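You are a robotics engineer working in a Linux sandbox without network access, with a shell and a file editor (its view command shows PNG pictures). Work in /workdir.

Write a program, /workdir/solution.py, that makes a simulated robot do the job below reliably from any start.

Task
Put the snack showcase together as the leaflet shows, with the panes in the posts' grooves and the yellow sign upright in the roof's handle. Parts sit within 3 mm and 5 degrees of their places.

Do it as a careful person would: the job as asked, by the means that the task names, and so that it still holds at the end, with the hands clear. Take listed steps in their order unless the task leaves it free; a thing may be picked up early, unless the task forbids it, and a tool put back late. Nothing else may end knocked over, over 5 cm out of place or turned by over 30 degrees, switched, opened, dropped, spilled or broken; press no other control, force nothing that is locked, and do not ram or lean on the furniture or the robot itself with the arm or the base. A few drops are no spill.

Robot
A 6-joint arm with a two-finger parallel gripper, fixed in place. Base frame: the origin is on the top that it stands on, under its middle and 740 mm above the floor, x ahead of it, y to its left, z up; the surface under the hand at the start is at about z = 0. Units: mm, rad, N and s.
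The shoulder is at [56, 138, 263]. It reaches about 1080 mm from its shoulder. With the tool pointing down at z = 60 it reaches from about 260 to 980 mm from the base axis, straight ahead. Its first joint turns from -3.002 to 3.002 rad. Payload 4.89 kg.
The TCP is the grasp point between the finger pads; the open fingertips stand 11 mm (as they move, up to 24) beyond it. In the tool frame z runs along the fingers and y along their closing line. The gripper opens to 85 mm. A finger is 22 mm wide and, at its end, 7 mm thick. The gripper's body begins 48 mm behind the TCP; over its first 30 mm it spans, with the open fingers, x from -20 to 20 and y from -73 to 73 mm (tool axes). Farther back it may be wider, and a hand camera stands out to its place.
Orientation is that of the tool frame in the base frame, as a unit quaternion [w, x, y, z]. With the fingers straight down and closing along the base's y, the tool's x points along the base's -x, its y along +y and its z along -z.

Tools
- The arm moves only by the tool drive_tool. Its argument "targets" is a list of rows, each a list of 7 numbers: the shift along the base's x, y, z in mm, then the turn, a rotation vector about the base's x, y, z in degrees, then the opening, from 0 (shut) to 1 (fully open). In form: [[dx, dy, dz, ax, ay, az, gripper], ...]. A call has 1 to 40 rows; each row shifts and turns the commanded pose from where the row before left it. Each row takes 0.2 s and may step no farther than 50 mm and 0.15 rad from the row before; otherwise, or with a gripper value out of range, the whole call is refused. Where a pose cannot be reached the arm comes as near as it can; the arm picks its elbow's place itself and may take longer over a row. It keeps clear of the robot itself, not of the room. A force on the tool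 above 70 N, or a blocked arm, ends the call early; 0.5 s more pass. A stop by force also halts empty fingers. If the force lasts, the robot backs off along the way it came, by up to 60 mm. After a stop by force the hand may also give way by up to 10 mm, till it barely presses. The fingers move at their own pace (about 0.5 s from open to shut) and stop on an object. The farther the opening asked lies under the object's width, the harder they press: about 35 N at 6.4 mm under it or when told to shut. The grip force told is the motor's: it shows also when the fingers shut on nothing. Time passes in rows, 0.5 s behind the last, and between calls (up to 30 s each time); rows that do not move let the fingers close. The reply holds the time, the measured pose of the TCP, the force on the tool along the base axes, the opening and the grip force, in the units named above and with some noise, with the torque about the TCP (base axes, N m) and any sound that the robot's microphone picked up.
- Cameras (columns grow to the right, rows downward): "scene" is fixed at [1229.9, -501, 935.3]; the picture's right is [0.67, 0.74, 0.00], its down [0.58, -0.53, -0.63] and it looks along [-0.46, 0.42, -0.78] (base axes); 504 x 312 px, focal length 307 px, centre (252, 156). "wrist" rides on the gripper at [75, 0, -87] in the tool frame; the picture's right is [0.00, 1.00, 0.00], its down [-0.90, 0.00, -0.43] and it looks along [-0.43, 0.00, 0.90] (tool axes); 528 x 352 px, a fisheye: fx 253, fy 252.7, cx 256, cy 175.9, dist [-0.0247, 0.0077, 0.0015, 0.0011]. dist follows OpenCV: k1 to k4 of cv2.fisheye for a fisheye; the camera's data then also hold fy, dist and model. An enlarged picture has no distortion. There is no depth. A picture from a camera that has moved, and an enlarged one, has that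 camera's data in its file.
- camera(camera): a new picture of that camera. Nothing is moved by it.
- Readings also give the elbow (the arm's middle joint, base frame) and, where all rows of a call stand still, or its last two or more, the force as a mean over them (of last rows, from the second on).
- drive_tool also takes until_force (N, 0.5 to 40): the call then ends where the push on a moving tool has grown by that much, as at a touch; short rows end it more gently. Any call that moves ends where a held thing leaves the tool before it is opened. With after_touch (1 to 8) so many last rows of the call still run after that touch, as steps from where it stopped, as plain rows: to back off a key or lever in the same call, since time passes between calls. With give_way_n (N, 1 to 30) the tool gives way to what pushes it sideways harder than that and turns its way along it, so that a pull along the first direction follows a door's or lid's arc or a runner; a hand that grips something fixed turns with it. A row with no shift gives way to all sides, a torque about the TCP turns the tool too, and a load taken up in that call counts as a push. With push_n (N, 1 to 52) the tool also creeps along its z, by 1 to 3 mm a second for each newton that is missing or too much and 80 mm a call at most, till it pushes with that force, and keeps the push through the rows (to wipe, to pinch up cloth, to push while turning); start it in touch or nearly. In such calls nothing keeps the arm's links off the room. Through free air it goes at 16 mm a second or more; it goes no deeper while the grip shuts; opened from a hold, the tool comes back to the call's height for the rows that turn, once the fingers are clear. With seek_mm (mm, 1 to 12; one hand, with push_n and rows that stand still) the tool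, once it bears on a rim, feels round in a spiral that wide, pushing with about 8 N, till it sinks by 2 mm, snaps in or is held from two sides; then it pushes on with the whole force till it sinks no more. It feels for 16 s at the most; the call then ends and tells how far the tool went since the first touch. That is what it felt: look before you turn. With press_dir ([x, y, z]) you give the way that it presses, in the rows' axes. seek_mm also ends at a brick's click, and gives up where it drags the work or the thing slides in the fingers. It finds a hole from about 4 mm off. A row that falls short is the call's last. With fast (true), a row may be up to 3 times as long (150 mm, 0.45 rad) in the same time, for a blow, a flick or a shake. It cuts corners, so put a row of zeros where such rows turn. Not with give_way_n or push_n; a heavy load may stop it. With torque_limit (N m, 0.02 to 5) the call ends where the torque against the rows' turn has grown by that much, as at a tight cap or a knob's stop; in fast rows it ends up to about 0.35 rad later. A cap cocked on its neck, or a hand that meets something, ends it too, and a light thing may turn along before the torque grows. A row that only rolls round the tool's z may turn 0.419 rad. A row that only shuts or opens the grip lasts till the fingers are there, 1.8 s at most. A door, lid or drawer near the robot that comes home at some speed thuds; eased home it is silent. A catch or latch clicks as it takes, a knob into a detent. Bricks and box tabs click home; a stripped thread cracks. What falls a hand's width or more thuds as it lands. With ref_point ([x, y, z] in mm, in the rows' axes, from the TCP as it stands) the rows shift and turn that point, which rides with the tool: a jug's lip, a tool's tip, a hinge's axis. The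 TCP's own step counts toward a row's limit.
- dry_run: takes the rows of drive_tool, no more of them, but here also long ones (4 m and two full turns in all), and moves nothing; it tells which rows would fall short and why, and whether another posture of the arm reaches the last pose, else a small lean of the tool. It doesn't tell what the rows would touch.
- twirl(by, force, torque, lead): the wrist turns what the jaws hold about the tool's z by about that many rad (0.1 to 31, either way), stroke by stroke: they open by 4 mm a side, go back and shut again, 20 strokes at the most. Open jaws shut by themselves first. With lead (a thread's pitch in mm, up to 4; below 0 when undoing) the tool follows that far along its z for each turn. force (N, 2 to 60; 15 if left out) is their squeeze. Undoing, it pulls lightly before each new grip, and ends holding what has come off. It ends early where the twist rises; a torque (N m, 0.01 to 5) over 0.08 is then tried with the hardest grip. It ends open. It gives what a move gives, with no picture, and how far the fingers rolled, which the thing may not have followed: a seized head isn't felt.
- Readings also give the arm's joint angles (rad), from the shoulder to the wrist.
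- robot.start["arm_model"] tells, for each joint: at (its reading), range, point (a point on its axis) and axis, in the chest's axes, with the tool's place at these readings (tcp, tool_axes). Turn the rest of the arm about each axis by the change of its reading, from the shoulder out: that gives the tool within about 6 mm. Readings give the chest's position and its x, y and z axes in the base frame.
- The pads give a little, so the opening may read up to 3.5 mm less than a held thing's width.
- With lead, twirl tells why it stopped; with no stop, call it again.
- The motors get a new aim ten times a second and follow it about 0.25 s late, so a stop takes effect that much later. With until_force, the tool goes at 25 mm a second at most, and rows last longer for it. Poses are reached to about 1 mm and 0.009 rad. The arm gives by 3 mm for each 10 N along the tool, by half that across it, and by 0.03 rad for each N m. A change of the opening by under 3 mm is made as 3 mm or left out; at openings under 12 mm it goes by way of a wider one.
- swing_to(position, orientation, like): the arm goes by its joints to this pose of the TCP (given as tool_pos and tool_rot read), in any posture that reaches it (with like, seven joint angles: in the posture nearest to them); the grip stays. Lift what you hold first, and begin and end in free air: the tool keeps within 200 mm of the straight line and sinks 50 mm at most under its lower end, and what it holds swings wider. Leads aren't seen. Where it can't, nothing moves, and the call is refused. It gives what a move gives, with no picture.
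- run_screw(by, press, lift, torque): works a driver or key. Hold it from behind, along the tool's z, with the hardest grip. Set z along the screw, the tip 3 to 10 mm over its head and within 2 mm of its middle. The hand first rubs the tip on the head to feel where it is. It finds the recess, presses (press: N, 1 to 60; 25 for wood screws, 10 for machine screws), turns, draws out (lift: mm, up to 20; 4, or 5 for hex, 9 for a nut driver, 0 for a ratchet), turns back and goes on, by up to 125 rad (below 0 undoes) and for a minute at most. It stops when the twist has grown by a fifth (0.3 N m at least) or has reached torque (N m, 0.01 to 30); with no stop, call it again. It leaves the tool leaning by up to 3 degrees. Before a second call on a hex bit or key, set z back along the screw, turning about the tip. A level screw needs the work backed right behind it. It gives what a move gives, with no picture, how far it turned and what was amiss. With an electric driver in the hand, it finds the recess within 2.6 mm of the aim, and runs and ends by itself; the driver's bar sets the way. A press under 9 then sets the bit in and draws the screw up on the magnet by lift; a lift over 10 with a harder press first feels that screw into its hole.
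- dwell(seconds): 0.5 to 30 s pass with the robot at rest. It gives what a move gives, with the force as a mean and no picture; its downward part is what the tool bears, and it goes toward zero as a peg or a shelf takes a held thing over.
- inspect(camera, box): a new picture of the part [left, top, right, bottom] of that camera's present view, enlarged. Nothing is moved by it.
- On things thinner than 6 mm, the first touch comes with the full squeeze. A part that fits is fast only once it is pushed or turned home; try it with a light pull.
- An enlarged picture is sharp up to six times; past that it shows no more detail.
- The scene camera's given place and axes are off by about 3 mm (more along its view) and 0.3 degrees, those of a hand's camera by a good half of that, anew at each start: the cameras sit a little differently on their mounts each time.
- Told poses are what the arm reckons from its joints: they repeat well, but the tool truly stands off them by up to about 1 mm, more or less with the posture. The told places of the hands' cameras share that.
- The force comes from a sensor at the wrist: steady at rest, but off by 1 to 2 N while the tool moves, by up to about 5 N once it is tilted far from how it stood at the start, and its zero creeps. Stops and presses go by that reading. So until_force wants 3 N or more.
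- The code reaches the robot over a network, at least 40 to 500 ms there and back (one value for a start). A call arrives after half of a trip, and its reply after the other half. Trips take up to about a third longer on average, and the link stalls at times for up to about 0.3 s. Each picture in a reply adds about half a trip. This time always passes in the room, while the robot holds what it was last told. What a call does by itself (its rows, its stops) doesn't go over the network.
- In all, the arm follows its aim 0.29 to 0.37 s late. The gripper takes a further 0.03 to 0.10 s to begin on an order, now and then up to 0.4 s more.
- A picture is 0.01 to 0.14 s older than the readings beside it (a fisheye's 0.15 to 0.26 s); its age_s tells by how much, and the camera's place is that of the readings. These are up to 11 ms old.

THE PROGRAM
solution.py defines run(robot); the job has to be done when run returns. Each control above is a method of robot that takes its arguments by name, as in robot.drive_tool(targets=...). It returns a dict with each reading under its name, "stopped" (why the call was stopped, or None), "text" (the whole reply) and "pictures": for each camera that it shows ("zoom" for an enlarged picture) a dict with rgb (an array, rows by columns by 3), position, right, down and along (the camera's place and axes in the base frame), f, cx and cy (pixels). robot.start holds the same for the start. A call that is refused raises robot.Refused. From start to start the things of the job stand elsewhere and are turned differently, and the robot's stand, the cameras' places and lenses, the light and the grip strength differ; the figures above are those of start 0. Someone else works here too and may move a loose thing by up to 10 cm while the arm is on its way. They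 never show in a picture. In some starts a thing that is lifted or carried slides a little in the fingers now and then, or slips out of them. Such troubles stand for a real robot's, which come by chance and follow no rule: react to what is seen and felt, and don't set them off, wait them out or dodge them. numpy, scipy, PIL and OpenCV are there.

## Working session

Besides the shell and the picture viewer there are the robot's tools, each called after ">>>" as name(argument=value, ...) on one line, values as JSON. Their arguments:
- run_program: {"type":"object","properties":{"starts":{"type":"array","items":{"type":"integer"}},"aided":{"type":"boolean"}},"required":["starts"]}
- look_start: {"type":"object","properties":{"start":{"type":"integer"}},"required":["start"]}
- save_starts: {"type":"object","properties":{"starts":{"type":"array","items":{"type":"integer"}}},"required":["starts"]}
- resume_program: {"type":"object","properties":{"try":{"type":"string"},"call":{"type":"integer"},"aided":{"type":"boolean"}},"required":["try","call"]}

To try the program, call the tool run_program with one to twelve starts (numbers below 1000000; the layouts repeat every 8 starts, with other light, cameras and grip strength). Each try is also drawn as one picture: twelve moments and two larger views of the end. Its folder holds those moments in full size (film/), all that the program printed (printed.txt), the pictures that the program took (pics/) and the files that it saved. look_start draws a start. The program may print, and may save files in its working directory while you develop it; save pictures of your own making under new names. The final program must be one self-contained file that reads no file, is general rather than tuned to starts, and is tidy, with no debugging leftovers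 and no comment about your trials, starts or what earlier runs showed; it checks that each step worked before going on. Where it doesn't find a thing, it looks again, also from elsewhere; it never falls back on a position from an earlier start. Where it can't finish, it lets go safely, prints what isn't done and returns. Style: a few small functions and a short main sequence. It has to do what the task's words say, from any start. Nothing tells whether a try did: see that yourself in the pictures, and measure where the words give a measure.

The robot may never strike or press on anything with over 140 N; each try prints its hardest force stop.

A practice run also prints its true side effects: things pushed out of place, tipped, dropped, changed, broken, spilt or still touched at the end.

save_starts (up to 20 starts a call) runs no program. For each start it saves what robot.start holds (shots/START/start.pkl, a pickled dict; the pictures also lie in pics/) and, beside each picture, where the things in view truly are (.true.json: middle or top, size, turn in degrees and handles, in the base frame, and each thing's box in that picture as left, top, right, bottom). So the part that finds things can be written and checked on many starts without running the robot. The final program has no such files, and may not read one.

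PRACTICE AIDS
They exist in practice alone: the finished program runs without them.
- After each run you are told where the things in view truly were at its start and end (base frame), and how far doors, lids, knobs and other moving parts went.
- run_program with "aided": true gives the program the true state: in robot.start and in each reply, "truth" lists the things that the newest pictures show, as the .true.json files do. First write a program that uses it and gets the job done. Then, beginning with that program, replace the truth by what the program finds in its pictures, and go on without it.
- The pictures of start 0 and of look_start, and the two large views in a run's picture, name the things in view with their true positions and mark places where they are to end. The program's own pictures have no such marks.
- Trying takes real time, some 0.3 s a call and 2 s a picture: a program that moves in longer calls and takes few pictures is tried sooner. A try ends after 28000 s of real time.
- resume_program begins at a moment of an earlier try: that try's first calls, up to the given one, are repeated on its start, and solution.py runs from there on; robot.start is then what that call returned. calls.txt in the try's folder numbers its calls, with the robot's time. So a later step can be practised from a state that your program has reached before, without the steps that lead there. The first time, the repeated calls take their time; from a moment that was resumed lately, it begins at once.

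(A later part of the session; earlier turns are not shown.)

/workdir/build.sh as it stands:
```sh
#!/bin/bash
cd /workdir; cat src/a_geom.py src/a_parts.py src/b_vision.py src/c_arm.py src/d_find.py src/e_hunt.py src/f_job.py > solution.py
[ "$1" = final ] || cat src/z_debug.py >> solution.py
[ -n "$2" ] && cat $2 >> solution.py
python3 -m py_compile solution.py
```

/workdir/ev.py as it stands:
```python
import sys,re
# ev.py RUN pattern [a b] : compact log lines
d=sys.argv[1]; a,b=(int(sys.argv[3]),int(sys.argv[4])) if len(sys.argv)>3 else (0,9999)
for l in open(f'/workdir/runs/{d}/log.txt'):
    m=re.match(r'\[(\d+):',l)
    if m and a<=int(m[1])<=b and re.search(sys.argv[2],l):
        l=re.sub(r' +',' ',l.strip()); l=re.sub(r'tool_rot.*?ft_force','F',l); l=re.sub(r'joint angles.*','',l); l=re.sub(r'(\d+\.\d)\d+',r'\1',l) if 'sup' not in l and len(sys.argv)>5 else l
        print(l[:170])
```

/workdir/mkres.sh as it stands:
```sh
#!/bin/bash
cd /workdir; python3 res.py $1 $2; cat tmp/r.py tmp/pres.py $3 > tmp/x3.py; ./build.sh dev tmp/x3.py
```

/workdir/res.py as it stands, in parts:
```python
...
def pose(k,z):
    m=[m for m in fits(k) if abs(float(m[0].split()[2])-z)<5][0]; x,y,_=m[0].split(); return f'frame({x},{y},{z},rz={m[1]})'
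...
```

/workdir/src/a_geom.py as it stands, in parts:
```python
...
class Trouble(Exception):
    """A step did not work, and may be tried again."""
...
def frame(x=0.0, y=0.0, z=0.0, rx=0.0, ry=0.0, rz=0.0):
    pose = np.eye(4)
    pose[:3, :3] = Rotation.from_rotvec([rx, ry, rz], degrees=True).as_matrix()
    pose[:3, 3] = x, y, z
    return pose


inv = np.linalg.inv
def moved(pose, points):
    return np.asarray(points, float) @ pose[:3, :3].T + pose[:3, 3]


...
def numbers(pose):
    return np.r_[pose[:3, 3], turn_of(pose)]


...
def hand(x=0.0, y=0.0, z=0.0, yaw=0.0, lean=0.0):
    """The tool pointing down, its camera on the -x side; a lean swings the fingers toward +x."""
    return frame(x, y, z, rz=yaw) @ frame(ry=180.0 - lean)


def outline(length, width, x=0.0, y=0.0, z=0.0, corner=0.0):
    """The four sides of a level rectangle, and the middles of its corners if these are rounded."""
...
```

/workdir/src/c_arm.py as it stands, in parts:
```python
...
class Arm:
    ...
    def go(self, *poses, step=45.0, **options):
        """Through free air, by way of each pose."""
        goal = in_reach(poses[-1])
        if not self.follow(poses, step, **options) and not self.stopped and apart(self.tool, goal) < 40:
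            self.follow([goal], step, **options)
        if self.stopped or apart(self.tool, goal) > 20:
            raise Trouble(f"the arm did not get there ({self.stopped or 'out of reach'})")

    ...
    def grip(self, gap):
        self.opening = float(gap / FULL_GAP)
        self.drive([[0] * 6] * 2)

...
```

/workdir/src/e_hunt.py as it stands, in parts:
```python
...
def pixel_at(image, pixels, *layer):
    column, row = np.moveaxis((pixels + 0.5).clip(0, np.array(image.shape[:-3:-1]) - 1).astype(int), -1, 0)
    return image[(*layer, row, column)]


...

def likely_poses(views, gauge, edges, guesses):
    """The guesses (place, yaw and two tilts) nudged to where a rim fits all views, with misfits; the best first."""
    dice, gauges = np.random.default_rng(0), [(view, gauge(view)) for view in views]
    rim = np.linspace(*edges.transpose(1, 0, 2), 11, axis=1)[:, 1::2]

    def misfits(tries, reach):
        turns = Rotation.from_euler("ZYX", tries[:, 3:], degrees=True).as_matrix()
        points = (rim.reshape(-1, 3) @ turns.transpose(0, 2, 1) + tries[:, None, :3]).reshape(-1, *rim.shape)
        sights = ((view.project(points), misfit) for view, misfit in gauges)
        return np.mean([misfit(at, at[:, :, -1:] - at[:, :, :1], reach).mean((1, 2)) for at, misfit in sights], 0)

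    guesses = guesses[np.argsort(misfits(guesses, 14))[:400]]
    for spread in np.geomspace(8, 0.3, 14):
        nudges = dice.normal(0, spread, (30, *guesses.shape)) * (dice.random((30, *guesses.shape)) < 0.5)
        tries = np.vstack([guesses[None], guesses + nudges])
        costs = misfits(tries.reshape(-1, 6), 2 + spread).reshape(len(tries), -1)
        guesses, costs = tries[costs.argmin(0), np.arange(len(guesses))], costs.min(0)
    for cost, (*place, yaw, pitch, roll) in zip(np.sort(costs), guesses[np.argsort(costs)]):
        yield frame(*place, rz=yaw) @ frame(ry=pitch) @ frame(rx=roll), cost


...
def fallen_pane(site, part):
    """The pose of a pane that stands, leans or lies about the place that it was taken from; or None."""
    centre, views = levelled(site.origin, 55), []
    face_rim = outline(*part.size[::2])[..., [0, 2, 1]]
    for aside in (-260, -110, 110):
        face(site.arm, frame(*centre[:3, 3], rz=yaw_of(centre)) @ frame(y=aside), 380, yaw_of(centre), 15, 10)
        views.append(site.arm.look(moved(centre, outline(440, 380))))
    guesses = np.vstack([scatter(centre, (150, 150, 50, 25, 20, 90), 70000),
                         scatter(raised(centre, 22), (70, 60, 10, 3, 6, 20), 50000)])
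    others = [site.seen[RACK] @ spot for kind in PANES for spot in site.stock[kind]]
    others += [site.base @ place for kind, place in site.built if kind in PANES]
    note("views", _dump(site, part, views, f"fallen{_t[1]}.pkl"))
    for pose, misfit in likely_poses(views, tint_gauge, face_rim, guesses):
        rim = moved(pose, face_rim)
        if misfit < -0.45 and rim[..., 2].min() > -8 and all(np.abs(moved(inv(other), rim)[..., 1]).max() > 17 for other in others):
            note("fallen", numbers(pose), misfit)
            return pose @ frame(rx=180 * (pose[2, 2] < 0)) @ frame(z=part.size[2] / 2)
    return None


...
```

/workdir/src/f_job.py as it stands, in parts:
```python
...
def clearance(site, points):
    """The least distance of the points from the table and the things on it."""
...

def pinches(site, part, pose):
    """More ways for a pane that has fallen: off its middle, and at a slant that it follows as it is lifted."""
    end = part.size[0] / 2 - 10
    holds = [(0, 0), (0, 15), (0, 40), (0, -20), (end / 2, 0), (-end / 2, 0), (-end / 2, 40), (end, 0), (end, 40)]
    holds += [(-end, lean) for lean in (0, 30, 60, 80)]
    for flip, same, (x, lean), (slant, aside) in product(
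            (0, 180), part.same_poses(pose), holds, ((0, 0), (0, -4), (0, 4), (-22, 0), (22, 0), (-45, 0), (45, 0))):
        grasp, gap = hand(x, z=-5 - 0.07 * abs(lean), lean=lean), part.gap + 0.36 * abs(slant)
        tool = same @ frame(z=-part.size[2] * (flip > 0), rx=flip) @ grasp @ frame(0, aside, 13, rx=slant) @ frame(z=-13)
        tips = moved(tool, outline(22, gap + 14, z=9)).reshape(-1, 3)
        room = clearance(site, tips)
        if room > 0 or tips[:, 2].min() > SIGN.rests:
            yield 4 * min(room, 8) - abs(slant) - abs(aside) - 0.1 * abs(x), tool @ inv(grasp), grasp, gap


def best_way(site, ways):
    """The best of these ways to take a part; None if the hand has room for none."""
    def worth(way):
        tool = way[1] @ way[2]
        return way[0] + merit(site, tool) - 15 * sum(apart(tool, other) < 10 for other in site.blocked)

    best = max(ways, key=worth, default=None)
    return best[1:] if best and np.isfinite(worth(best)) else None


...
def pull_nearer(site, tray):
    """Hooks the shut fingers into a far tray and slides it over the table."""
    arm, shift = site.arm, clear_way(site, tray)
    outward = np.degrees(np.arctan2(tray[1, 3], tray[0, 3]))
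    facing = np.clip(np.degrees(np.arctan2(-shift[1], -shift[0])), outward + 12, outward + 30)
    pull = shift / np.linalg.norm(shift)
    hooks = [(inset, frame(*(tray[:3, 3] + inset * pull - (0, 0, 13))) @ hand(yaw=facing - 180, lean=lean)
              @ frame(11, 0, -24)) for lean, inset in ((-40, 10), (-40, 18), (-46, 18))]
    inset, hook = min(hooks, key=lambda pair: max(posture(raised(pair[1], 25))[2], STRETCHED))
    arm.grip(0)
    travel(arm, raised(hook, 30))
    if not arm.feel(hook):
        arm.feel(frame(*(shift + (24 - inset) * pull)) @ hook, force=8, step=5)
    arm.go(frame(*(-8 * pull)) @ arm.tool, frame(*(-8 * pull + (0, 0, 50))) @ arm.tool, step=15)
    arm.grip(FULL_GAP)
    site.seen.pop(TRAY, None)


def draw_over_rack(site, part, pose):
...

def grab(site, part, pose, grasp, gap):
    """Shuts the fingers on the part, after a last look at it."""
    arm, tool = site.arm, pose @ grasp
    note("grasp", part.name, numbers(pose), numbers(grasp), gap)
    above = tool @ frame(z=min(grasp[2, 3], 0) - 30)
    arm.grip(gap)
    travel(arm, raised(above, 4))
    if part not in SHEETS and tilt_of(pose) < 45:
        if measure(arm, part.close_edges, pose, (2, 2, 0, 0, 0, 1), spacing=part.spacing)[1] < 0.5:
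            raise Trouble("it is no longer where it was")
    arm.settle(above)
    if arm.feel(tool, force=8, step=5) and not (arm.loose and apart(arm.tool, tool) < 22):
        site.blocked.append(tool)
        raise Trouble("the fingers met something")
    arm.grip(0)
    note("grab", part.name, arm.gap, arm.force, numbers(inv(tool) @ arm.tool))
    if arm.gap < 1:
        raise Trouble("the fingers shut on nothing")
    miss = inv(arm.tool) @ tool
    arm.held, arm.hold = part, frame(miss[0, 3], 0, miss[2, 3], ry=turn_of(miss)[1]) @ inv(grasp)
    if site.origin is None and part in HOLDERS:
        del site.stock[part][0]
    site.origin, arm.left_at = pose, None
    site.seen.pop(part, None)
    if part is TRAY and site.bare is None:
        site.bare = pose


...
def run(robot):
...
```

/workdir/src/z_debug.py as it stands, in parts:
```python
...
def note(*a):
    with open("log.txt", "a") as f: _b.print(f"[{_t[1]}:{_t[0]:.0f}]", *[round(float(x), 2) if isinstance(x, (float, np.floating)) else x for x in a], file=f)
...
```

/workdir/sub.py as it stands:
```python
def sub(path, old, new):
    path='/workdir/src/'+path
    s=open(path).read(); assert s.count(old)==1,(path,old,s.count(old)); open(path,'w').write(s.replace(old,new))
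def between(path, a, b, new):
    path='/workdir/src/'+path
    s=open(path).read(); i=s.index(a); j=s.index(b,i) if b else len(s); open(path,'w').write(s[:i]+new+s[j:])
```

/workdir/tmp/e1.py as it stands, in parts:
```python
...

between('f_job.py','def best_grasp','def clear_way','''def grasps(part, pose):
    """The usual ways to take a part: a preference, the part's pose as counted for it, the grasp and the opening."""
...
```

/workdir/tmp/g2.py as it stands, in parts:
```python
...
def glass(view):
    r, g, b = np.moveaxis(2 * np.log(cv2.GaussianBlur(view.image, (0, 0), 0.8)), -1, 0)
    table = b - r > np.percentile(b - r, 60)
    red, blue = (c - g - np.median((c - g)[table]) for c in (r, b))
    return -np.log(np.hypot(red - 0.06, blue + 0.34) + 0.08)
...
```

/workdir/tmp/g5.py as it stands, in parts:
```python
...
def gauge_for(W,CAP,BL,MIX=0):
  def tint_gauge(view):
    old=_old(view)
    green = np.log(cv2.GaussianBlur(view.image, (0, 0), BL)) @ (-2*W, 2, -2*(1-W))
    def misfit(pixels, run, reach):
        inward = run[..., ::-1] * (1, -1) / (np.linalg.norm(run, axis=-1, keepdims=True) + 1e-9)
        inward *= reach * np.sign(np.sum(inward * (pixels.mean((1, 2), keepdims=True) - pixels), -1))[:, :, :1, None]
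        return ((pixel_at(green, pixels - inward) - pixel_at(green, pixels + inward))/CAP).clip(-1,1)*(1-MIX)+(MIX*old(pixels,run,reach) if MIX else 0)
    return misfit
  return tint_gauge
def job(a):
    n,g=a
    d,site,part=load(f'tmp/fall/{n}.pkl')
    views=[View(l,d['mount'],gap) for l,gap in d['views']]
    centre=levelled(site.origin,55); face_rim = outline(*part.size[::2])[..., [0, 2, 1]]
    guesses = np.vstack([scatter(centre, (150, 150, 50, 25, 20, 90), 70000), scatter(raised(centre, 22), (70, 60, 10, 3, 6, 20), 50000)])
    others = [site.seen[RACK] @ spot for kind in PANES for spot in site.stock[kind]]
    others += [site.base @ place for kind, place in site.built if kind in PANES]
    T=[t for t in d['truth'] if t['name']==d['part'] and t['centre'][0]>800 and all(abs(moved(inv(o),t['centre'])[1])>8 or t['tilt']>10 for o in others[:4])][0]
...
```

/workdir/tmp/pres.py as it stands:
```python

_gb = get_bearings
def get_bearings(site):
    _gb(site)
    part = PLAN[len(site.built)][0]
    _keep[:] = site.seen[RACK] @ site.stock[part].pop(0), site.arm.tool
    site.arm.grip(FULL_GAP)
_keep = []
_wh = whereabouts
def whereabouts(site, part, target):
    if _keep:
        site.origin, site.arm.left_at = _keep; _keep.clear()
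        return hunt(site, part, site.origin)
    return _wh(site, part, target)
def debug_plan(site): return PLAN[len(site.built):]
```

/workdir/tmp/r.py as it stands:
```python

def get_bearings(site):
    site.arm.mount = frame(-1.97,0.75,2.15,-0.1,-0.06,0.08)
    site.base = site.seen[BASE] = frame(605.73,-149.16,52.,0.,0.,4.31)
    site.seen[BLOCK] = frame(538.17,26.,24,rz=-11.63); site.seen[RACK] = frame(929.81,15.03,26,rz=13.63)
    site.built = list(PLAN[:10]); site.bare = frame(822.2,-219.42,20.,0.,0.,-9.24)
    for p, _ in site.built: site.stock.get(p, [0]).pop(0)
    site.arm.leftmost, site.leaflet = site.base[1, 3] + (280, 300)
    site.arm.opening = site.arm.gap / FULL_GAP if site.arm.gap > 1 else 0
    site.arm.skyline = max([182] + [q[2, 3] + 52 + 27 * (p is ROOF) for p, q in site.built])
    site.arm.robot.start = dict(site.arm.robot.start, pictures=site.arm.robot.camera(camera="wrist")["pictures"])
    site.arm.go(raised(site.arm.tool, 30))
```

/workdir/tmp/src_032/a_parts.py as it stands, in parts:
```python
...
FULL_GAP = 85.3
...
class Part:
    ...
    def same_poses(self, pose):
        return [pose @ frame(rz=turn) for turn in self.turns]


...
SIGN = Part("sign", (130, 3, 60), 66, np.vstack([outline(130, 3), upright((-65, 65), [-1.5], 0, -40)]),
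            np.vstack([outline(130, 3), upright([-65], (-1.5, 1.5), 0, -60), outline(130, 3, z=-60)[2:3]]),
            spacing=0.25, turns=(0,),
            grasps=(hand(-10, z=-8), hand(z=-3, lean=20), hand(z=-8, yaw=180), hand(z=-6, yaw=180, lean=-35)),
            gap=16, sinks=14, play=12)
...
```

```bash
cd /workdir && python3 - <<'E'
from sub import *
between('e_hunt.py','def tint_gauge','def likely_poses','''def tint_gauge(view):
    """A measure that is least where the inside of a rim is greener than its outside, and more like glass."""
    r, g, b = np.moveaxis(2 * np.log(cv2.GaussianBlur(view.image, (0, 0), 0.8)), -1, 0)
    table = b - r > np.percentile(b - r, 60)
    red, blue = (colour - g - np.median((colour - g)[table]) for colour in (r, b))
    tints = (0.6, 20 * red + 13.3 * blue), (0.4, 5 * np.log(np.hypot(red - 0.06, blue + 0.34) + 0.08))

    def misfit(pixels, run, reach):
        inward = run[..., ::-1] * (1, -1) / (np.linalg.norm(run, axis=-1, keepdims=True) + 1e-9)
        inward *= reach * np.sign(np.sum(inward * (pixels.mean((1, 2), keepdims=True) - pixels), -1))[:, :, :1, None]
        return sum(weight * (pixel_at(tint, pixels + inward) - pixel_at(tint, pixels - inward)).clip(-1, 1)
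                   for weight, tint in tints)

    return misfit


''')
sub('e_hunt.py','misfit < -0.45','misfit < -0.58')
E
./build.sh dev; time python3 tmp/g5.py "[None]"; python3 ev.py 037_start86 'fallen|grasp|grab|square|regrip|!!' | head -30; ls runs | tail -8
```

```text
== None
i1   [ 1. -2.  6.] t2/4 -0.71
i10  [ 2. -1. 10.] t3/4 -0.67 | [-6. -5. 46.] t6/4 -0.43
i4   [ 1. -1. 10.] t2/2 -0.77 | [52. 78. 37.] t23/2 -0.47
i6   [-0.  4. -2.] t88/90 -0.69 | [-50.  93.  49.] t9/90 -0.45
i9   [ 2. -2.  9.] t2/3 -0.68 | [-6. 50. 17.] t16/3 -0.51
n69  [-0.  3. -2.] t68/90 -0.93
n69b [ 2.  4. -1.] t89/90 -0.75 | [ 2. 28. -8.] t77/90 -0.47
n86  [ 0. -1. -4.] t18/18 -0.66 | [ 1. -1. 30.] t23/18 -0.55
r69  [ 1.  0. -3.] t69/90 -0.93 | [ 2. 30. -6.] t79/90 -0.52
r77  [ 4. -4. -3.] t80/90 -0.91 | [-13. -16.   1.] t77/90 -0.76
r86  [1. 1. 1.] t17/18 -0.77 | [ 18.  11. -17.] t19/18 -0.48
[13:667] fallen [881.81 17.57 24.01 82.4 -22.68 -16.6 ] -0.8
[13:667] !! short pane: the hand cannot get at it
[50:726] fallen [864.9 -19.54 84.65 -20.37 8.61 -26.23] -0.81
[50:726] grasp short pane [877.28 -3.75 145.03 -20.37 8.61 -26.23] [-32.5 0. -5. 0. 180. 0. ] 16.0
[57:753] grab short pane 11.2 [-0.4 2. -3. ] [ 0.6 -0.08 0.31 -0.46 0.26 0.21]
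[61:772] square [ -0.02 0.12 -15.81 -0.46 0.08 -0.12] [ 0.1 -0.1 -0.1] [ 0.09 0.03 -0.01] [ 919.21 -288.42 127. 0. 0. 0. ]
[64:786] regrip [ 0.74 0.22 -0.6 -0.01 0.18 0.11] [-1. -0.8 0.1] 7.6
[72:812] !! short pane: it has missed a groove
[78:833] square [-0.3 -0.08 0.39 0. -0.74 0. ] [-4.1 -0.4 6.9] [ 0.08 -0.56 0.01] [ 919.21 -288.42 127. 0. 0. 0. ]
[81:843] regrip [-0.18 0.25 -4.7 -0.13 0.86 0.1 ] [-1.8 -0.4 -0.5] 7.6
[91:872] !! short pane: it has missed a groove
[97:893] square [ 1.48 -0.08 3.95 -0.03 -0.63 -0.23] [-2.4 -0.6 2.5] [ 0.14 -0.34 0.03] [ 919.21 -288.42 127. 0. 0. 0. ]
[100:902] regrip [-0.39 0.07 0.3 -0.18 0.07 -0.37] [-1.4 -1. -0.4] 7.6
[110:933] !! short pane: it has missed a groove
[116:954] square [-0.88 -0.58 0.55 0.21 -0.87 -0.14] [-3.6 -0.8 7.6] [ 0.18 -0.53 0.05] [ 919.21 -288.42 127. 0. 0. 0. ]
[119:964] regrip [-0.11 0.03 -5.4 0.34 0.75 0.04] [-1. -0.7 0.1] 7.6
[127:990] !! short pane: it has missed a groove
[133:1011] square [ 0.96 -0.58 4.3 -0.1 -0.29 0.13] [-2. -0.6 2. ] [ 0.09 -0.34 0.03] [ 919.21 -288.42 127. 0. 0. 0. ]
[136:1020] regrip [ 0.17 -0.14 0.1 0.24 0.3 -0.08] [-0.7 0. -0.5] 7.6
[146:1048] !! short pane: it has missed a groove
[152:1070] square [-0.81 -0.78 0.42 0. -1.21 0. ] [-3.5 -0.6 7.5] [ 0.16 -0.51 0.05] [ 919.21 -288.42 127. 0. 0. 0. ]
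[155:1080] regrip [-0.65 1.01 -5.7 -0.36 0.99 0.07] [-1.3 -1. 0. ] 7.6
[162:1103] !! short pane: it has missed a groove
[168:1124] square [ 0.95 -0.38 5.44 0.13 -0.17 0.1 ] [-1. -0.8 -1.1] [ 0.12 -0.08 0.03] [ 919.21 -288.42 127. 0. 0. 0. ]
[171:1133] regrip [-0.06 -0.23 -0.1 0.18 0.18 0.37] [-1.2 -1.2 -0.2] 7.6
[178:1156] !! short pane: it has missed a groove
[184:1177] square [-0.32 0.12 0.29 0.18 -0.74 -0.37] [-4.4 -0.3 7.5] [ 0.21 -0.4 0.06] [ 919.21 -288.42 127. 0. 0. 0. ]
[187:1187] regrip [-0.6 -0.26 -5.3 -0.08 0.41 -0.24] [-1.7 -1.3 0.2] 7.6
[200:1220] !! short pane: it has missed a groove
[206:1241] square [ 0.92 -0.18 5.34 -0.03 -0.06 -0.23] [-1.4 -0.7 -1.1] [ 0.11 -0.15 0.03] [ 919.21 -288.42 127. 0. 0. 0. ]
033_start7
033_start8
033_start9
034_start86
035_start69
036_start77
037_start86
038_start69
real	0m38.180s
user	0m51.033s
sys	0m17.457s
```

```bash
cd /workdir && python3 ev.py 038_start69 'fallen|grasp|grab|square|regrip|!!|reply|carry' | head -14; grep -h "grab .* pane" runs/032_start*/log.txt | awk '{print $5}' | sort -n | uniq -c; grep -n "DROP" runs/033_start*/log.txt | head -40
```

```text
[0:625] reply: t: 625.4 | tool_pos: [906.4, 45.2, 310.0] | F: [0.5, 0.3, -0.1] | moment: [-0.04, 0.04, 0.0] | finger_gap: 0.0 | gripper_force: 27.5 | 
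[13:641] fallen [869.59 -85.92 47.37 88.9 -16.42 16.97] -0.95
[13:641] grasp long pane [ 865.33 -144.17 59.26 44.5 -20.03 8.69] [ 57.5 0. -5. 0. 180. 0. ] 32.2
[21:665] grab long pane 23.5 [ 1.6 -1.9 2.1] [-0.78 0.69 -1.27 -1.48 0.06 -0.02]
[25:685] square [-0.49 -0.34 -6.05 0.11 -0.63 -0.03] [-0.3 0.2 1.1] [ 0.14 -0.19 0.02] [ 872.2 -219.42 127. 0. 0. 45. ]
[28:693] regrip [-0.17 0.32 -0.5 -0.08 0.37 -0.1 ] [-0.1 0.7 0.1] 4.1
[28:693] carry 0.0
[29:695] reply: t: 694.7 | tool_pos: [871.8, -219.3, 304.0] | F: [-0.1, 0.5, -0.7] | moment: [-0.05, -0.07, -0.02] | finger_gap: 0.0 | gripper_force: 30.1 | 
[29:695] !! long pane: it slipped out of the fingers
[56:724] fallen [ 860.52 -226.37 4.86 77.06 51.94 50.1 ] -0.89
[56:724] !! long pane: the hand cannot get at it
[83:758] fallen [ 857.43 -226.33 7.95 77.93 49.04 52.96] -0.87
[83:758] !! long pane: the hand cannot get at it
[111:793] fallen [ 859.34 -225.3 3.71 78.39 51.69 50.25] -0.88
      8 3.8
     29 4.0
      4 4.1
      4 4.2
runs/033_start0/log.txt:125:[332:580] DROP 9 short pane 2
runs/033_start0/log.txt:140:[363:628] DROP 9 short pane 1
runs/033_start0/log.txt:157:[400:680] DROP 9 short pane 2
runs/033_start0/log.txt:172:[435:733] DROP 9 short pane 1
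runs/033_start1/log.txt:149:[414:756] DROP 11 long pane 2
runs/033_start1/log.txt:164:[444:798] DROP 11 long pane 3
runs/033_start1/log.txt:179:[476:843] DROP 11 long pane 2
runs/033_start1/log.txt:194:[507:886] DROP 11 long pane 1
runs/033_start10/log.txt:133:[373:616] DROP 10 long pane 3
runs/033_start11/log.txt:112:[286:560] DROP 8 short pane 3
runs/033_start11/log.txt:127:[316:614] DROP 8 short pane 2
runs/033_start2/log.txt:142:[383:621] DROP 9 short pane 2
runs/033_start2/log.txt:158:[416:665] DROP 9 short pane 1
runs/033_start2/log.txt:173:[446:706] DROP 9 short pane 1
runs/033_start2/log.txt:189:[480:751] DROP 9 short pane 3
runs/033_start3/log.txt:122:[322:592] DROP 9 short pane 1
runs/033_start3/log.txt:137:[353:642] DROP 9 short pane 2
runs/033_start3/log.txt:153:[383:692] DROP 9 short pane 3
runs/033_start3/log.txt:168:[415:744] DROP 9 short pane 2
runs/033_start4/log.txt:117:[306:569] DROP 8 short pane 1
runs/033_start4/log.txt:144:[365:663] DROP 8 short pane 3
runs/033_start5/log.txt:123:[336:575] DROP 8 short pane 2
runs/033_start5/log.txt:138:[367:622] DROP 8 short pane 1
runs/033_start6/log.txt:133:[384:715] DROP 10 long pane 3
runs/033_start7/log.txt:133:[367:787] DROP 10 long pane 2
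runs/033_start7/log.txt:149:[397:840] DROP 10 long pane 3
runs/033_start7/log.txt:164:[429:896] DROP 10 long pane 2
runs/033_start7/log.txt:180:[461:951] DROP 10 long pane 2
runs/033_start8/log.txt:123:[351:628] DROP 9 short pane 1
runs/033_start8/log.txt:138:[382:676] DROP 9 short pane 2
runs/033_start8/log.txt:154:[414:725] DROP 9 short pane 3
runs/033_start8/log.txt:169:[444:771] DROP 9 short pane 2
runs/033_start9/log.txt:118:[325:516] DROP 8 short pane 3
runs/033_start9/log.txt:133:[357:559] DROP 8 short pane 3
```

```bash
cd /workdir && python3 - <<'E'
from sub import *
sub('f_job.py','''    arm.grip(0)
    note("grab", part.name, arm.gap, arm.force, numbers(inv(tool) @ arm.tool))
''','''    arm.grip(0)
    for _ in range(6):
        if part in PANES and gap == part.gap and arm.gap > 6:    # it leans on another, which is caught with it
            note("double", arm.gap)
            arm.grip(gap)
            arm.go(arm.tool @ frame(z=-5), rest=1)
            arm.grip(0)
    note("grab", part.name, arm.gap, arm.force, numbers(inv(tool) @ arm.tool))
''')
E
./mkres.sh 032_start86 8
```

```text
(no output)
```

>>> resume_program(try="032_start86", call=339, aided=true)

```text
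start 86: the program ran to its end; ended at 1730 s after 327 calls; force stops 0; side effects: sw sign on the floor; picture: runs/039_start86/film.png
truly, at the start (base frame, mm): showcase base middle [604.0, -165.0, 29.0], turned 4.0 degrees; water pan middle [295.0, -12.0, 14.0], turned 19.0 degrees; snack tray middle [819.0, -289.0, 10.0], turned 6.0 degrees; snack tray middle [927.0, -295.0, 10.0], turned -6.0 degrees; snack tray middle [1055.0, -252.0, 10.0], turned -13.0 degrees; corner post middle [446.0, -16.0, 84.0], turned 7.0 degrees; corner post middle [506.0, -9.0, 84.0], turned 7.0 degrees; corner post middle [565.0, -2.0, 84.0], turned 7.0 degrees; corner post middle [625.0, 5.0, 84.0], turned 7.0 degrees; short pane middle [860.0, -37.0, 70.0], turned -25.0 degrees; short pane middle [874.0, -7.0, 70.0], turned -25.0 degrees; long pane middle [888.0, 23.0, 70.0], turned -25.0 degrees; long pane middle [901.0, 53.0, 70.0], turned -25.0 degrees; showcase roof middle [283.0, -220.0, 20.0], turned 0.0 degrees; snack sign middle [846.0, -69.0, 36.0], turned -25.0 degrees; post block middle [535.0, -5.0, 12.0], turned 7.0 degrees
truly, at the end (base frame, mm): showcase base middle [604.0, -165.0, 29.0], turned 4.0 degrees; water pan middle [603.0, -166.0, 36.0], turned 4.0 degrees; snack tray middle [605.0, -166.0, 62.0], turned 4.0 degrees; snack tray middle [526.0, -171.0, 62.0], turned 4.0 degrees; snack tray middle [683.0, -159.0, 62.0], turned 4.0 degrees; corner post middle [469.0, -94.0, 102.0], turned 4.0 degrees; corner post middle [728.0, -76.0, 102.0], turned 4.0 degrees; corner post middle [480.0, -254.0, 102.0], turned 4.0 degrees; corner post middle [740.0, -235.0, 102.0], turned 4.0 degrees; short pane middle [844.0, -75.0, 2.0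], turned -27.0 degrees; short pane middle [847.0, -79.0, 6.0], turned -27.0 degrees; long pane middle [904.0, -225.0, 69.0], turned 30.0 degrees; long pane middle [913.0, -182.0, 69.0], turned 30.0 degrees; showcase roof middle [283.0, -220.0, 20.0], turned 0.0 degrees; snack sign middle [1022.0, -576.0, -738.0], turned -158.0 degrees; post block middle [535.0, -5.0, 12.0], turned 7.0 degrees
short pane: it does not go home
short pane: it has missed a groove
short pane: it has missed a groove
short pane: it has missed a groove
short pane: it has missed a groove
short pane: it has missed a groove
short pane: it has missed a groove
short pane: it has missed a groove
short pane: it has missed a groove
short pane: it has missed a groove
short pane: it has missed a groove
short pane: it has missed a groove
short pane: it has missed a groove
short pane: it has missed a groove
short pane: it has missed a groove
the short pane does not go in; not done: short pane, short pane, long pane, long pane, roof, sign
```

```bash
cd /workdir && python3 ev.py 039_start86 'fallen|grasp|grab|double|square|regrip|!!|reply|carry|lower|touch' | head -24
```

```text
[0:650] reply: t: 650.3 | tool_pos: [860.1, -36.1, 285.1] | F: [-0.7, 0.4, -0.8] | moment: [-0.07, -0.11, -0.04] | finger_gap: 0.0 | gripper_force: 21.9 | 
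[13:667] fallen [862.2 -22.17 75.29 -18.04 2.99 -24.41] -0.66
[13:667] grasp short pane [866.68 -9.99 136.48 3.62 -1.72 -24.43] [ 0. 0. -5. 0. 180. 0.] 23.92
[21:696] grab short pane 14.1 [-0.5 -2.5 1.5] [-0.31 0.24 0.52 0.21 -0.29 -0.19]
[24:710] reply: t: 710.3 | tool_pos: [868.1, -288.1, 198.3] | F: [-0.1, -0.3, -1.2] | mean force: [-0.02, -0.31, -1.5] | moment: [0.05, -0.01, 0.0] | finger_gap: 7.6 | gr
[25:715] square [ -0.2 -0.05 -30.22 0.16 -0.39 -0.03] [-0.3 -0.6 1.3] [ 0.13 -0.08 0. ] [ 869.21 -288.42 127. 0. 0. 45. ]
[28:729] regrip [ 0.65 0.51 -0. -0.23 0.29 -0.08] [-0.3 -2.2 0.6] 7.6
[28:729] carry 0.0
[40:766] lower short pane True [18.31 0.82 93.2 -0.18 0.12 0.17] [ 0. -1.5 -0.3] [0.25 0.01 0.01]
[40:766] !! short pane: it does not go home
[46:788] square [-2.16 -0.98 -6.15 0.08 0.18 -0.24] [-1.1 -1. -1.3] [ 0.15 -0.17 0.03] [ 919.21 -288.42 127. 0. 0. 0. ]
[49:797] regrip [ 0.07 -0.26 -0.1 0.31 -0.06 0.27] [-2.2 -0.3 0.1] 7.6
[49:797] carry 0.0
[58:830] rock touch [ 19.11 -0.62 103.5 0.12 0.11 0.38]
[58:830] !! short pane: it has missed a groove
[64:852] square [-1.08 0.42 0.19 0.34 0.07 -0.04] [-0.9 0.3 8.6] [0.11 0.12 0. ] [ 919.21 -288.42 127. 0. 0. 0. ]
[67:861] regrip [-0.26 -0.08 -2.6 0.01 -0.17 -0.11] [-1.7 -0.1 0.9] 7.6
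[67:861] carry 0.0
[75:892] rock touch [ 18.18 -0.05 100.6 0.1 -0.13 -0.12]
[75:892] !! short pane: it has missed a groove
[81:914] square [ 0.34 -0.18 2.39 0.3 0.3 -0.39] [-1.3 -0.3 4.6] [0.12 0.14 0. ] [ 919.21 -288.42 127. 0. 0. 0. ]
[84:924] regrip [-0.9 0.22 -2.7 0.37 0.05 -0.18] [-1.6 -0.6 1.1] 7.6
[84:924] carry 0.0
[95:959] rock touch [18.72 0.67 99.8 -0.12 -0.2 -0.31]
```

View /workdir/runs/039_start86/film.png

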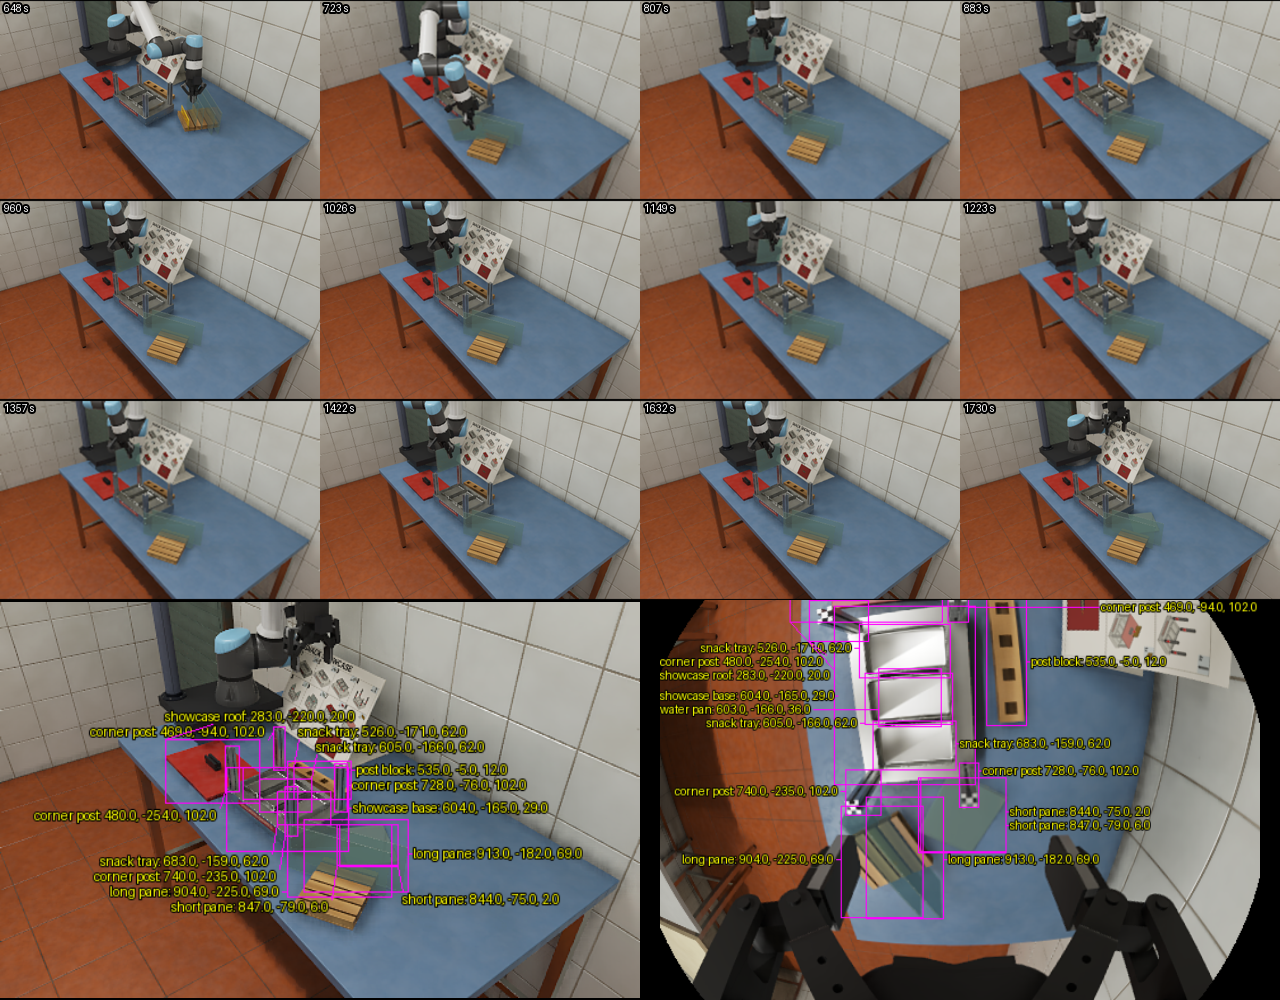

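```bash
cd /workdir && python3 - <<'E'
from sub import *
between('f_job.py','def pinches','def best_way','''def pinches(site, part, pose):
    """More ways for a pane that has fallen: off its middle and, if it lies low, at a slant that it follows when lifted."""
    end, steep = part.size[0] / 2 - 10, abs(pose[2, 1]) < 0.6
    holds = [(0, 0), (0, 15), (0, 40), (0, -20), (end / 2, 0), (-end / 2, 0), (-end / 2, 40), (end, 0), (end, 40)]
    holds += [(-end, lean) for lean in (0, 30, 60, 80)]
    slants = [(0, 0)] if steep else [(0, 0), (0, -4), (0, 4), (-22, 0), (22, 0), (-45, 0), (45, 0)]
    for flip, same, (x, lean), (slant, aside) in product((0, 180), part.same_poses(pose), holds, slants):
        grasp, gap = hand(x, z=-5 - 0.07 * abs(lean), lean=lean), part.gap + 0.36 * abs(slant)
        tool = same @ frame(z=-part.size[2] * (flip > 0), rx=flip) @ grasp @ frame(0, aside, 13, rx=slant) @ frame(z=-13)
        tips = moved(tool, outline(22, gap + 14, z=9)).reshape(-1, 3)
        room = clearance(site, tips)
        if room > 0 or steep and tips[:, 2].min() > SIGN.rests:
            yield 4 * min(room, 8) - abs(slant) - abs(aside) - 0.1 * abs(x), tool @ inv(grasp), grasp, gap


''')
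between('f_job.py','''    arm.grip(0)
    for _ in range(6):''','    miss = inv(arm.tool) @ tool','''    shut(arm, gap, alone=6 if part in PANES and gap == part.gap else FULL_GAP)
    note("grab", part.name, arm.gap, arm.force, numbers(inv(tool) @ arm.tool))
''')
sub('f_job.py','def grab(site','''def shut(arm, gap, alone):
    """Shuts the fingers; while they stay wider than `alone` they hold a neighbour too, and take a shallower hold."""
    for _ in range(8):
        arm.grip(0)
        if 1 < arm.gap < alone:
            return
        if arm.gap <= 1:
            break
        note("double", arm.gap)
        arm.grip(gap)
        arm.go(arm.tool @ frame(z=-5), rest=1)
    raise Trouble("the fingers did not get hold of it")


def grab(site''')
E
./mkres.sh 032_start86 8
```

```text
(no output)
```

>>> resume_program(try="032_start86", call=339, aided=true)

```text
start 86: the program ran to its end; ended at 1047 s after 155 calls; force stops 0; side effects: none; picture: runs/040_start86/film.png
truly, at the start (base frame, mm): showcase base middle [604.0, -165.0, 29.0], turned 4.0 degrees; water pan middle [295.0, -12.0, 14.0], turned 19.0 degrees; snack tray middle [819.0, -289.0, 10.0], turned 6.0 degrees; snack tray middle [927.0, -295.0, 10.0], turned -6.0 degrees; snack tray middle [1055.0, -252.0, 10.0], turned -13.0 degrees; corner post middle [446.0, -16.0, 84.0], turned 7.0 degrees; corner post middle [506.0, -9.0, 84.0], turned 7.0 degrees; corner post middle [565.0, -2.0, 84.0], turned 7.0 degrees; corner post middle [625.0, 5.0, 84.0], turned 7.0 degrees; short pane middle [860.0, -37.0, 70.0], turned -25.0 degrees; short pane middle [874.0, -7.0, 70.0], turned -25.0 degrees; long pane middle [888.0, 23.0, 70.0], turned -25.0 degrees; long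 pane middle [901.0, 53.0, 70.0], turned -25.0 degrees; showcase roof middle [283.0, -220.0, 20.0], turned 0.0 degrees; snack sign middle [846.0, -69.0, 36.0], turned -25.0 degrees; post block middle [535.0, -5.0, 12.0], turned 7.0 degrees
truly, at the end (base frame, mm): showcase base middle [604.0, -165.0, 29.0], turned 4.0 degrees; water pan middle [603.0, -166.0, 36.0], turned 4.0 degrees; snack tray middle [605.0, -166.0, 62.0], turned 4.0 degrees; snack tray middle [526.0, -171.0, 62.0], turned 4.0 degrees; snack tray middle [683.0, -159.0, 62.0], turned 4.0 degrees; corner post middle [469.0, -95.0, 102.0], turned 4.0 degrees; corner post middle [728.0, -76.0, 102.0], turned 4.0 degrees; corner post middle [480.0, -254.0, 102.0], turned 4.0 degrees; corner post middle [740.0, -235.0, 102.0], turned 4.0 degrees; short pane middle [838.0, -256.0, 2.0], turned 55.0 degrees; short pane middle [953.0, -302.0, 72.0], turned 50.0 degrees; long pane middle [924.0, -285.0, 73.0], turned 50.0 degrees; long pane middle [909.0, 91.0, 2.0], turned -21.0 degrees; showcase roof middle [283.0, -220.0, 20.0], turned 0.0 degrees; snack sign middle [1019.0, -321.0, 37.0], turned 50.0 degrees; post block middle [535.0, -5.0, 12.0], turned 7.0 degrees
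short pane: it slipped out of the fingers
short pane: it has missed a groove
short pane: the arm did not get there (stopped in row 9: the force on the tool changed by as much as was asked; the commanded pose now lies on the row's line, as far along as the tool got)
short pane: the arm did not get there (stopped in row 7: the force on the tool changed by as much as was asked; the commanded pose now lies on the row's line, as far along as the tool got)
short pane: the arm did not get there (stopped in row 7: the force on the tool changed by as much as was asked; the commanded pose now lies on the row's line, as far along as the tool got)
short pane: the arm did not get there (stopped in row 7: the force on the tool changed by as much as was asked; the commanded pose now lies on the row's line, as far along as the tool got)
short pane: the arm did not get there (stopped in row 7: the force on the tool changed by as much as was asked; the commanded pose now lies on the row's line, as far along as the tool got)
short pane: the arm did not get there (stopped in row 7: the force on the tool changed by as much as was asked; the commanded pose now lies on the row's line, as far along as the tool got)
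short pane: the arm did not get there (stopped in row 7: the force on the tool changed by as much as was asked; the commanded pose now lies on the row's line, as far along as the tool got)
short pane: the arm did not get there (stopped in row 7: the force on the tool changed by as much as was asked; the commanded pose now lies on the row's line, as far along as the tool got)
short pane: the arm did not get there (stopped in row 7: the force on the tool changed by as much as was asked; the commanded pose now lies on the row's line, as far along as the tool got)
short pane: the arm did not get there (stopped in row 7: the force on the tool changed by as much as was asked; the commanded pose now lies on the row's line, as far along as the tool got)
short pane: the arm did not get there (stopped in row 7: the force on the tool changed by as much as was asked; the commanded pose now lies on the row's line, as far along as the tool got)
short pane: the arm did not get there (stopped in row 7: the force on the tool changed by as much as was asked; the commanded pose now lies on the row's line, as far along as the tool got)
the short pane does not go in; not done: short pane, short pane, long pane, long pane, roof, sign
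```

```bash
cd /workdir && python3 ev.py 040_start86 'fallen|grasp|grab|double|square|regrip|!!|reply|carry|lower|touch|see|follow' | head -32
```

```text
[0:650] reply: t: 650.3 | tool_pos: [860.1, -36.1, 285.1] | F: [-0.7, 0.4, -0.8] | moment: [-0.07, -0.11, -0.04] | finger_gap: 0.0 | gripper_force: 21.9 | 
[13:666] fallen [862.34 -21.44 76.58 -17.41 3.45 -24.2 ] -0.67
[13:666] grasp short pane [869.98 -3.81 137.1 -17.41 3.45 -24.2 ] [ 0. 0. -5. 0. 180. 0.] 16.0
[20:694] double 13.7
[23:703] double 12.0
[26:712] double 10.8
[29:722] double 9.7
[32:731] double 8.0
[35:736] grab short pane 4.0 [ 0.1 0.4 -0.7] [ -0.24 -0.57 -25.17 -0.19 0.32 0.08]
[39:756] square [ 0.21 -0.4 4.07 -0.04 -0.22 0.08] [-1.8 -0.5 3. ] [ 0.06 -0.22 0.02] [ 869.21 -288.42 127. 0. 0. 45. ]
[42:764] regrip [ 0.05 0.2 0.4 -0.15 0.15 -0.22] [-1.2 -1.1 0.5] 4.0
[42:764] carry 0.0
[43:767] reply: t: 766.6 | tool_pos: [868.7, -288.1, 284.8] | F: [-1.3, -1.1, -0.3] | moment: [0.18, -0.19, -0.01] | finger_gap: 0.0 | gripper_force: 23.8 | 
[43:767] !! short pane: it slipped out of the fingers
[52:777] follow [ 0.1 -0.11 0. 0. 0. -0.01] 1.0
[61:791] see short pane [-0. 10.68 -0.45 -4.83 0. -0. ] 0.38
[71:807] fallen [845.56 53.29 69.46 -13.68 2.52 -23.49] -0.63
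[71:807] grasp short pane [851.29 67.32 131.12 -13.68 2.52 -23.49] [ 0. 0. -5. 0. 180. 0.] 16.0
[77:832] grab short pane 4.4 [-0.3 0.4 1. ] [-0.23 0.43 -0.86 -0.83 0.04 -0.38]
[81:852] square [ 0.82 -1.53 -29.04 0.05 -0.76 -0.13] [-0.4 -1.2 0.8] [ 0.09 -0.07 0.02] [ 869.21 -288.42 127. 0. 0. 45. ]
[84:861] regrip [-0.51 -0.27 1.7 0.32 -0.08 0.25] [-0.6 -0.2 5. ] 4.0
[84:861] carry 0.0
[95:896] rock touch [ 18. -0.18 105.4 -0.05 0.37 -0.06]
[95:896] !! short pane: it has missed a groove
[100:912] !! short pane: the arm did not get there (stopped in row 9: the force on the tool changed by as much as was asked; the commanded pose now lies on the row's line
[104:921] !! short pane: the arm did not get there (stopped in row 7: the force on the tool changed by as much as was asked; the commanded pose now lies on the row's line
[108:931] !! short pane: the arm did not get there (stopped in row 7: the force on the tool changed by as much as was asked; the commanded pose now lies on the row's line
[112:940] !! short pane: the arm did not get there (stopped in row 7: the force on the tool changed by as much as was asked; the commanded pose now lies on the row's line
[116:950] !! short pane: the arm did not get there (stopped in row 7: the force on the tool changed by as much as was asked; the commanded pose now lies on the row's line
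[120:960] !! short pane: the arm did not get there (stopped in row 7: the force on the tool changed by as much as was asked; the commanded pose now lies on the row's line
[124:969] !! short pane: the arm did not get there (stopped in row 7: the force on the tool changed by as much as was asked; the commanded pose now lies on the row's line
[128:979] !! short pane: the arm did not get there (stopped in row 7: the force on the tool changed by as much as was asked; the commanded pose now lies on the row's line
```

```bash
cd /workdir && for d in runs/0{19,25,27,29,31,32}_start*; do n=$(grep -c "slipped out" $d/log.txt); [ $n -gt 0 ] && echo "$d: $(grep -h 'slipped out' $d/log.txt | sed 's/!! //; s/: it slipped.*//' | tr '\n' ' ') | regrips $(grep -c regrip $d/log.txt)"; done; echo; grep -c regrip runs/0{29,31,32,33}_start*/log.txt | grep -v ':0'; grep -h -A1 "regrip" runs/0{27,28,29,30,31,32,33}_start*/log.txt | cut -c1-100 | head
```

```text
runs/025_start52: [359:631] roof  | regrips 0
runs/025_start54: [373:653] sign  | regrips 0
runs/025_start56: [38:76] water pan  | regrips 0
runs/027_start61: [33:68] water pan  | regrips 0
runs/027_start62: [38:70] water pan  | regrips 0
runs/027_start64: [88:136] tray  | regrips 0
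runs/027_start65: [90:145] tray  | regrips 0
runs/029_start69: [363:625] long pane  | regrips 0
runs/031_start77: [374:673] long pane  | regrips 0
runs/031_start79: [168:324] tray  | regrips 0
runs/031_start83: [304:474] short pane  | regrips 0
runs/032_start86: [339:650] short pane  | regrips 0
runs/032_start90: [120:188] tray  | regrips 0

runs/029_start75/log.txt:1
runs/032_start84/log.txt:1
runs/032_start88/log.txt:1
[9:730] regrip [ 0.42  0.2  -0.11 -0.23  0.05  0.03] [-0.4 -1.4  0.1] 4.0
[11:730] carry 0.0
--
[321:590] regrip [0.26 0.4  0.08 0.36 0.08 0.07] [-0.1  0.1  0.4] 4.0
[321:590] carry 0.0
--
[343:569] regrip [-0.41 -0.51 -0.46 -0.11 -0.16  0.02] [-0.4 -0.5 -0.6] 4.0
[343:569] carry 3.15
--
[345:564] regrip [-0.32 -0.31 -0.35  0.33  0.2  -0.16] [0.5 0.1 0.7] 4.0
```

```bash
cd /workdir && grep -h "reply" runs/040_start86/log.txt runs/038_start69/log.txt | cut -c1-700 | sed 's/joint angles[^|]*|//'; grep -n -A9 "^37[6-9]\b" runs/040_start86/calls.txt | head -12 | cut -c1-260; ls runs/040_start86 runs/040_start86/film | head -60 | tr '\n' ' '
```

```text
[0:650]    reply: t: 650.3 | tool_pos: [860.1, -36.1, 285.1] | tool_rot: [0.125, 0.208, 0.969, -0.043] | ft_force: [-0.7, 0.4, -0.8] | moment: [-0.07, -0.11, -0.04] | finger_gap: 0.0 | gripper_force: 21.9 |  elbow: [316.0, -40.9, 600.1] | joints allow a turn about the tool's z of: [2.793, -3.142] | chest position: [-0.0, -0.1, 263.1] | chest axes: [[1.0, 0.0, 0.0], [0.0, 1.0, 0.0], [0.0, 0.0, 1.0]] | stopped in row 6: the held thing left the tool; the commanded pose is now the measured one
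[43:767]    reply: t: 766.6 | tool_pos: [868.7, -288.1, 284.8] | tool_rot: [0.118, -0.378, 0.917, 0.05] | ft_force: [-1.3, -1.1, -0.3] | moment: [0.18, -0.19, -0.01] | finger_gap: 0.0 | gripper_force: 23.8 |  elbow: [342.9, -172.9, 527.9] | joints allow a turn about the tool's z of: [4.363, -1.571] | chest position: [-0.0, -0.1, 263.1] | chest axes: [[1.0, 0.0, 0.0], [0.0, 1.0, 0.0], [0.0, 0.0, 1.0]] | stopped in row 7: the held thing left the tool; the commanded pose is now the measured one
[0:625]    reply: t: 625.4 | tool_pos: [906.4, 45.2, 310.0] | tool_rot: [0.132, -0.118, 0.984, -0.002] | ft_force: [0.5, 0.3, -0.1] | moment: [-0.04, 0.04, 0.0] | finger_gap: 0.0 | gripper_force: 27.5 |  elbow: [347.0, -28.0, 575.0] | joints allow a turn about the tool's z of: [3.316, -2.618] | chest position: [-0.0, -0.1, 263.1] | chest axes: [[1.0, 0.0, 0.0], [0.0, 1.0, 0.0], [0.0, 0.0, 1.0]] | stopped in row 7: the held thing left the tool; the commanded pose is now the measured one
[29:695]    reply: t: 694.7 | tool_pos: [871.8, -219.3, 304.0] | tool_rot: [0.118, -0.38, 0.916, 0.047] | ft_force: [-0.1, 0.5, -0.7] | moment: [-0.05, -0.07, -0.02] | finger_gap: 0.0 | gripper_force: 30.1 |  elbow: [336.0, -141.0, 553.9] | joints allow a turn about the tool's z of: [4.189, -1.745] | chest position: [-0.0, -0.1, 263.1] | chest axes: [[1.0, 0.0, 0.0], [0.0, 1.0, 0.0], [0.0, 0.0, 1.0]] | heard: thud | stopped in row 7: the held thing left the tool; the commanded pose is now the measured one
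376:376 741.9 s drive_tool
377:377 750.3 s drive_tool
378:378 756.1 s drive_tool
379:379 757.8 s drive_tool
380-380 762.9 s drive_tool
381-381 764.5 s drive_tool
382-382 766.6 s drive_tool
383-383 767.0 s camera
384-384 767.5 s camera
385-385 769.4 s drive_tool
386-386 771.4 s drive_tool
387-387 773.2 s drive_tool
runs/040_start86: calls.txt fallen12.pkl fallen70.pkl film film.png fit001.jpg fit002.jpg fit003.jpg fit004.jpg fit005.jpg log.txt pics printed.txt solution.py  runs/040_start86/film: 00_648s.png 01_722s.png 02_768s.png 03_852s.png 04_897s.png 05_922s.png 06_932s.png 07_951s.png 08_970s.png 09_990s.png 10_1009s.png 11_1047s.png 
```

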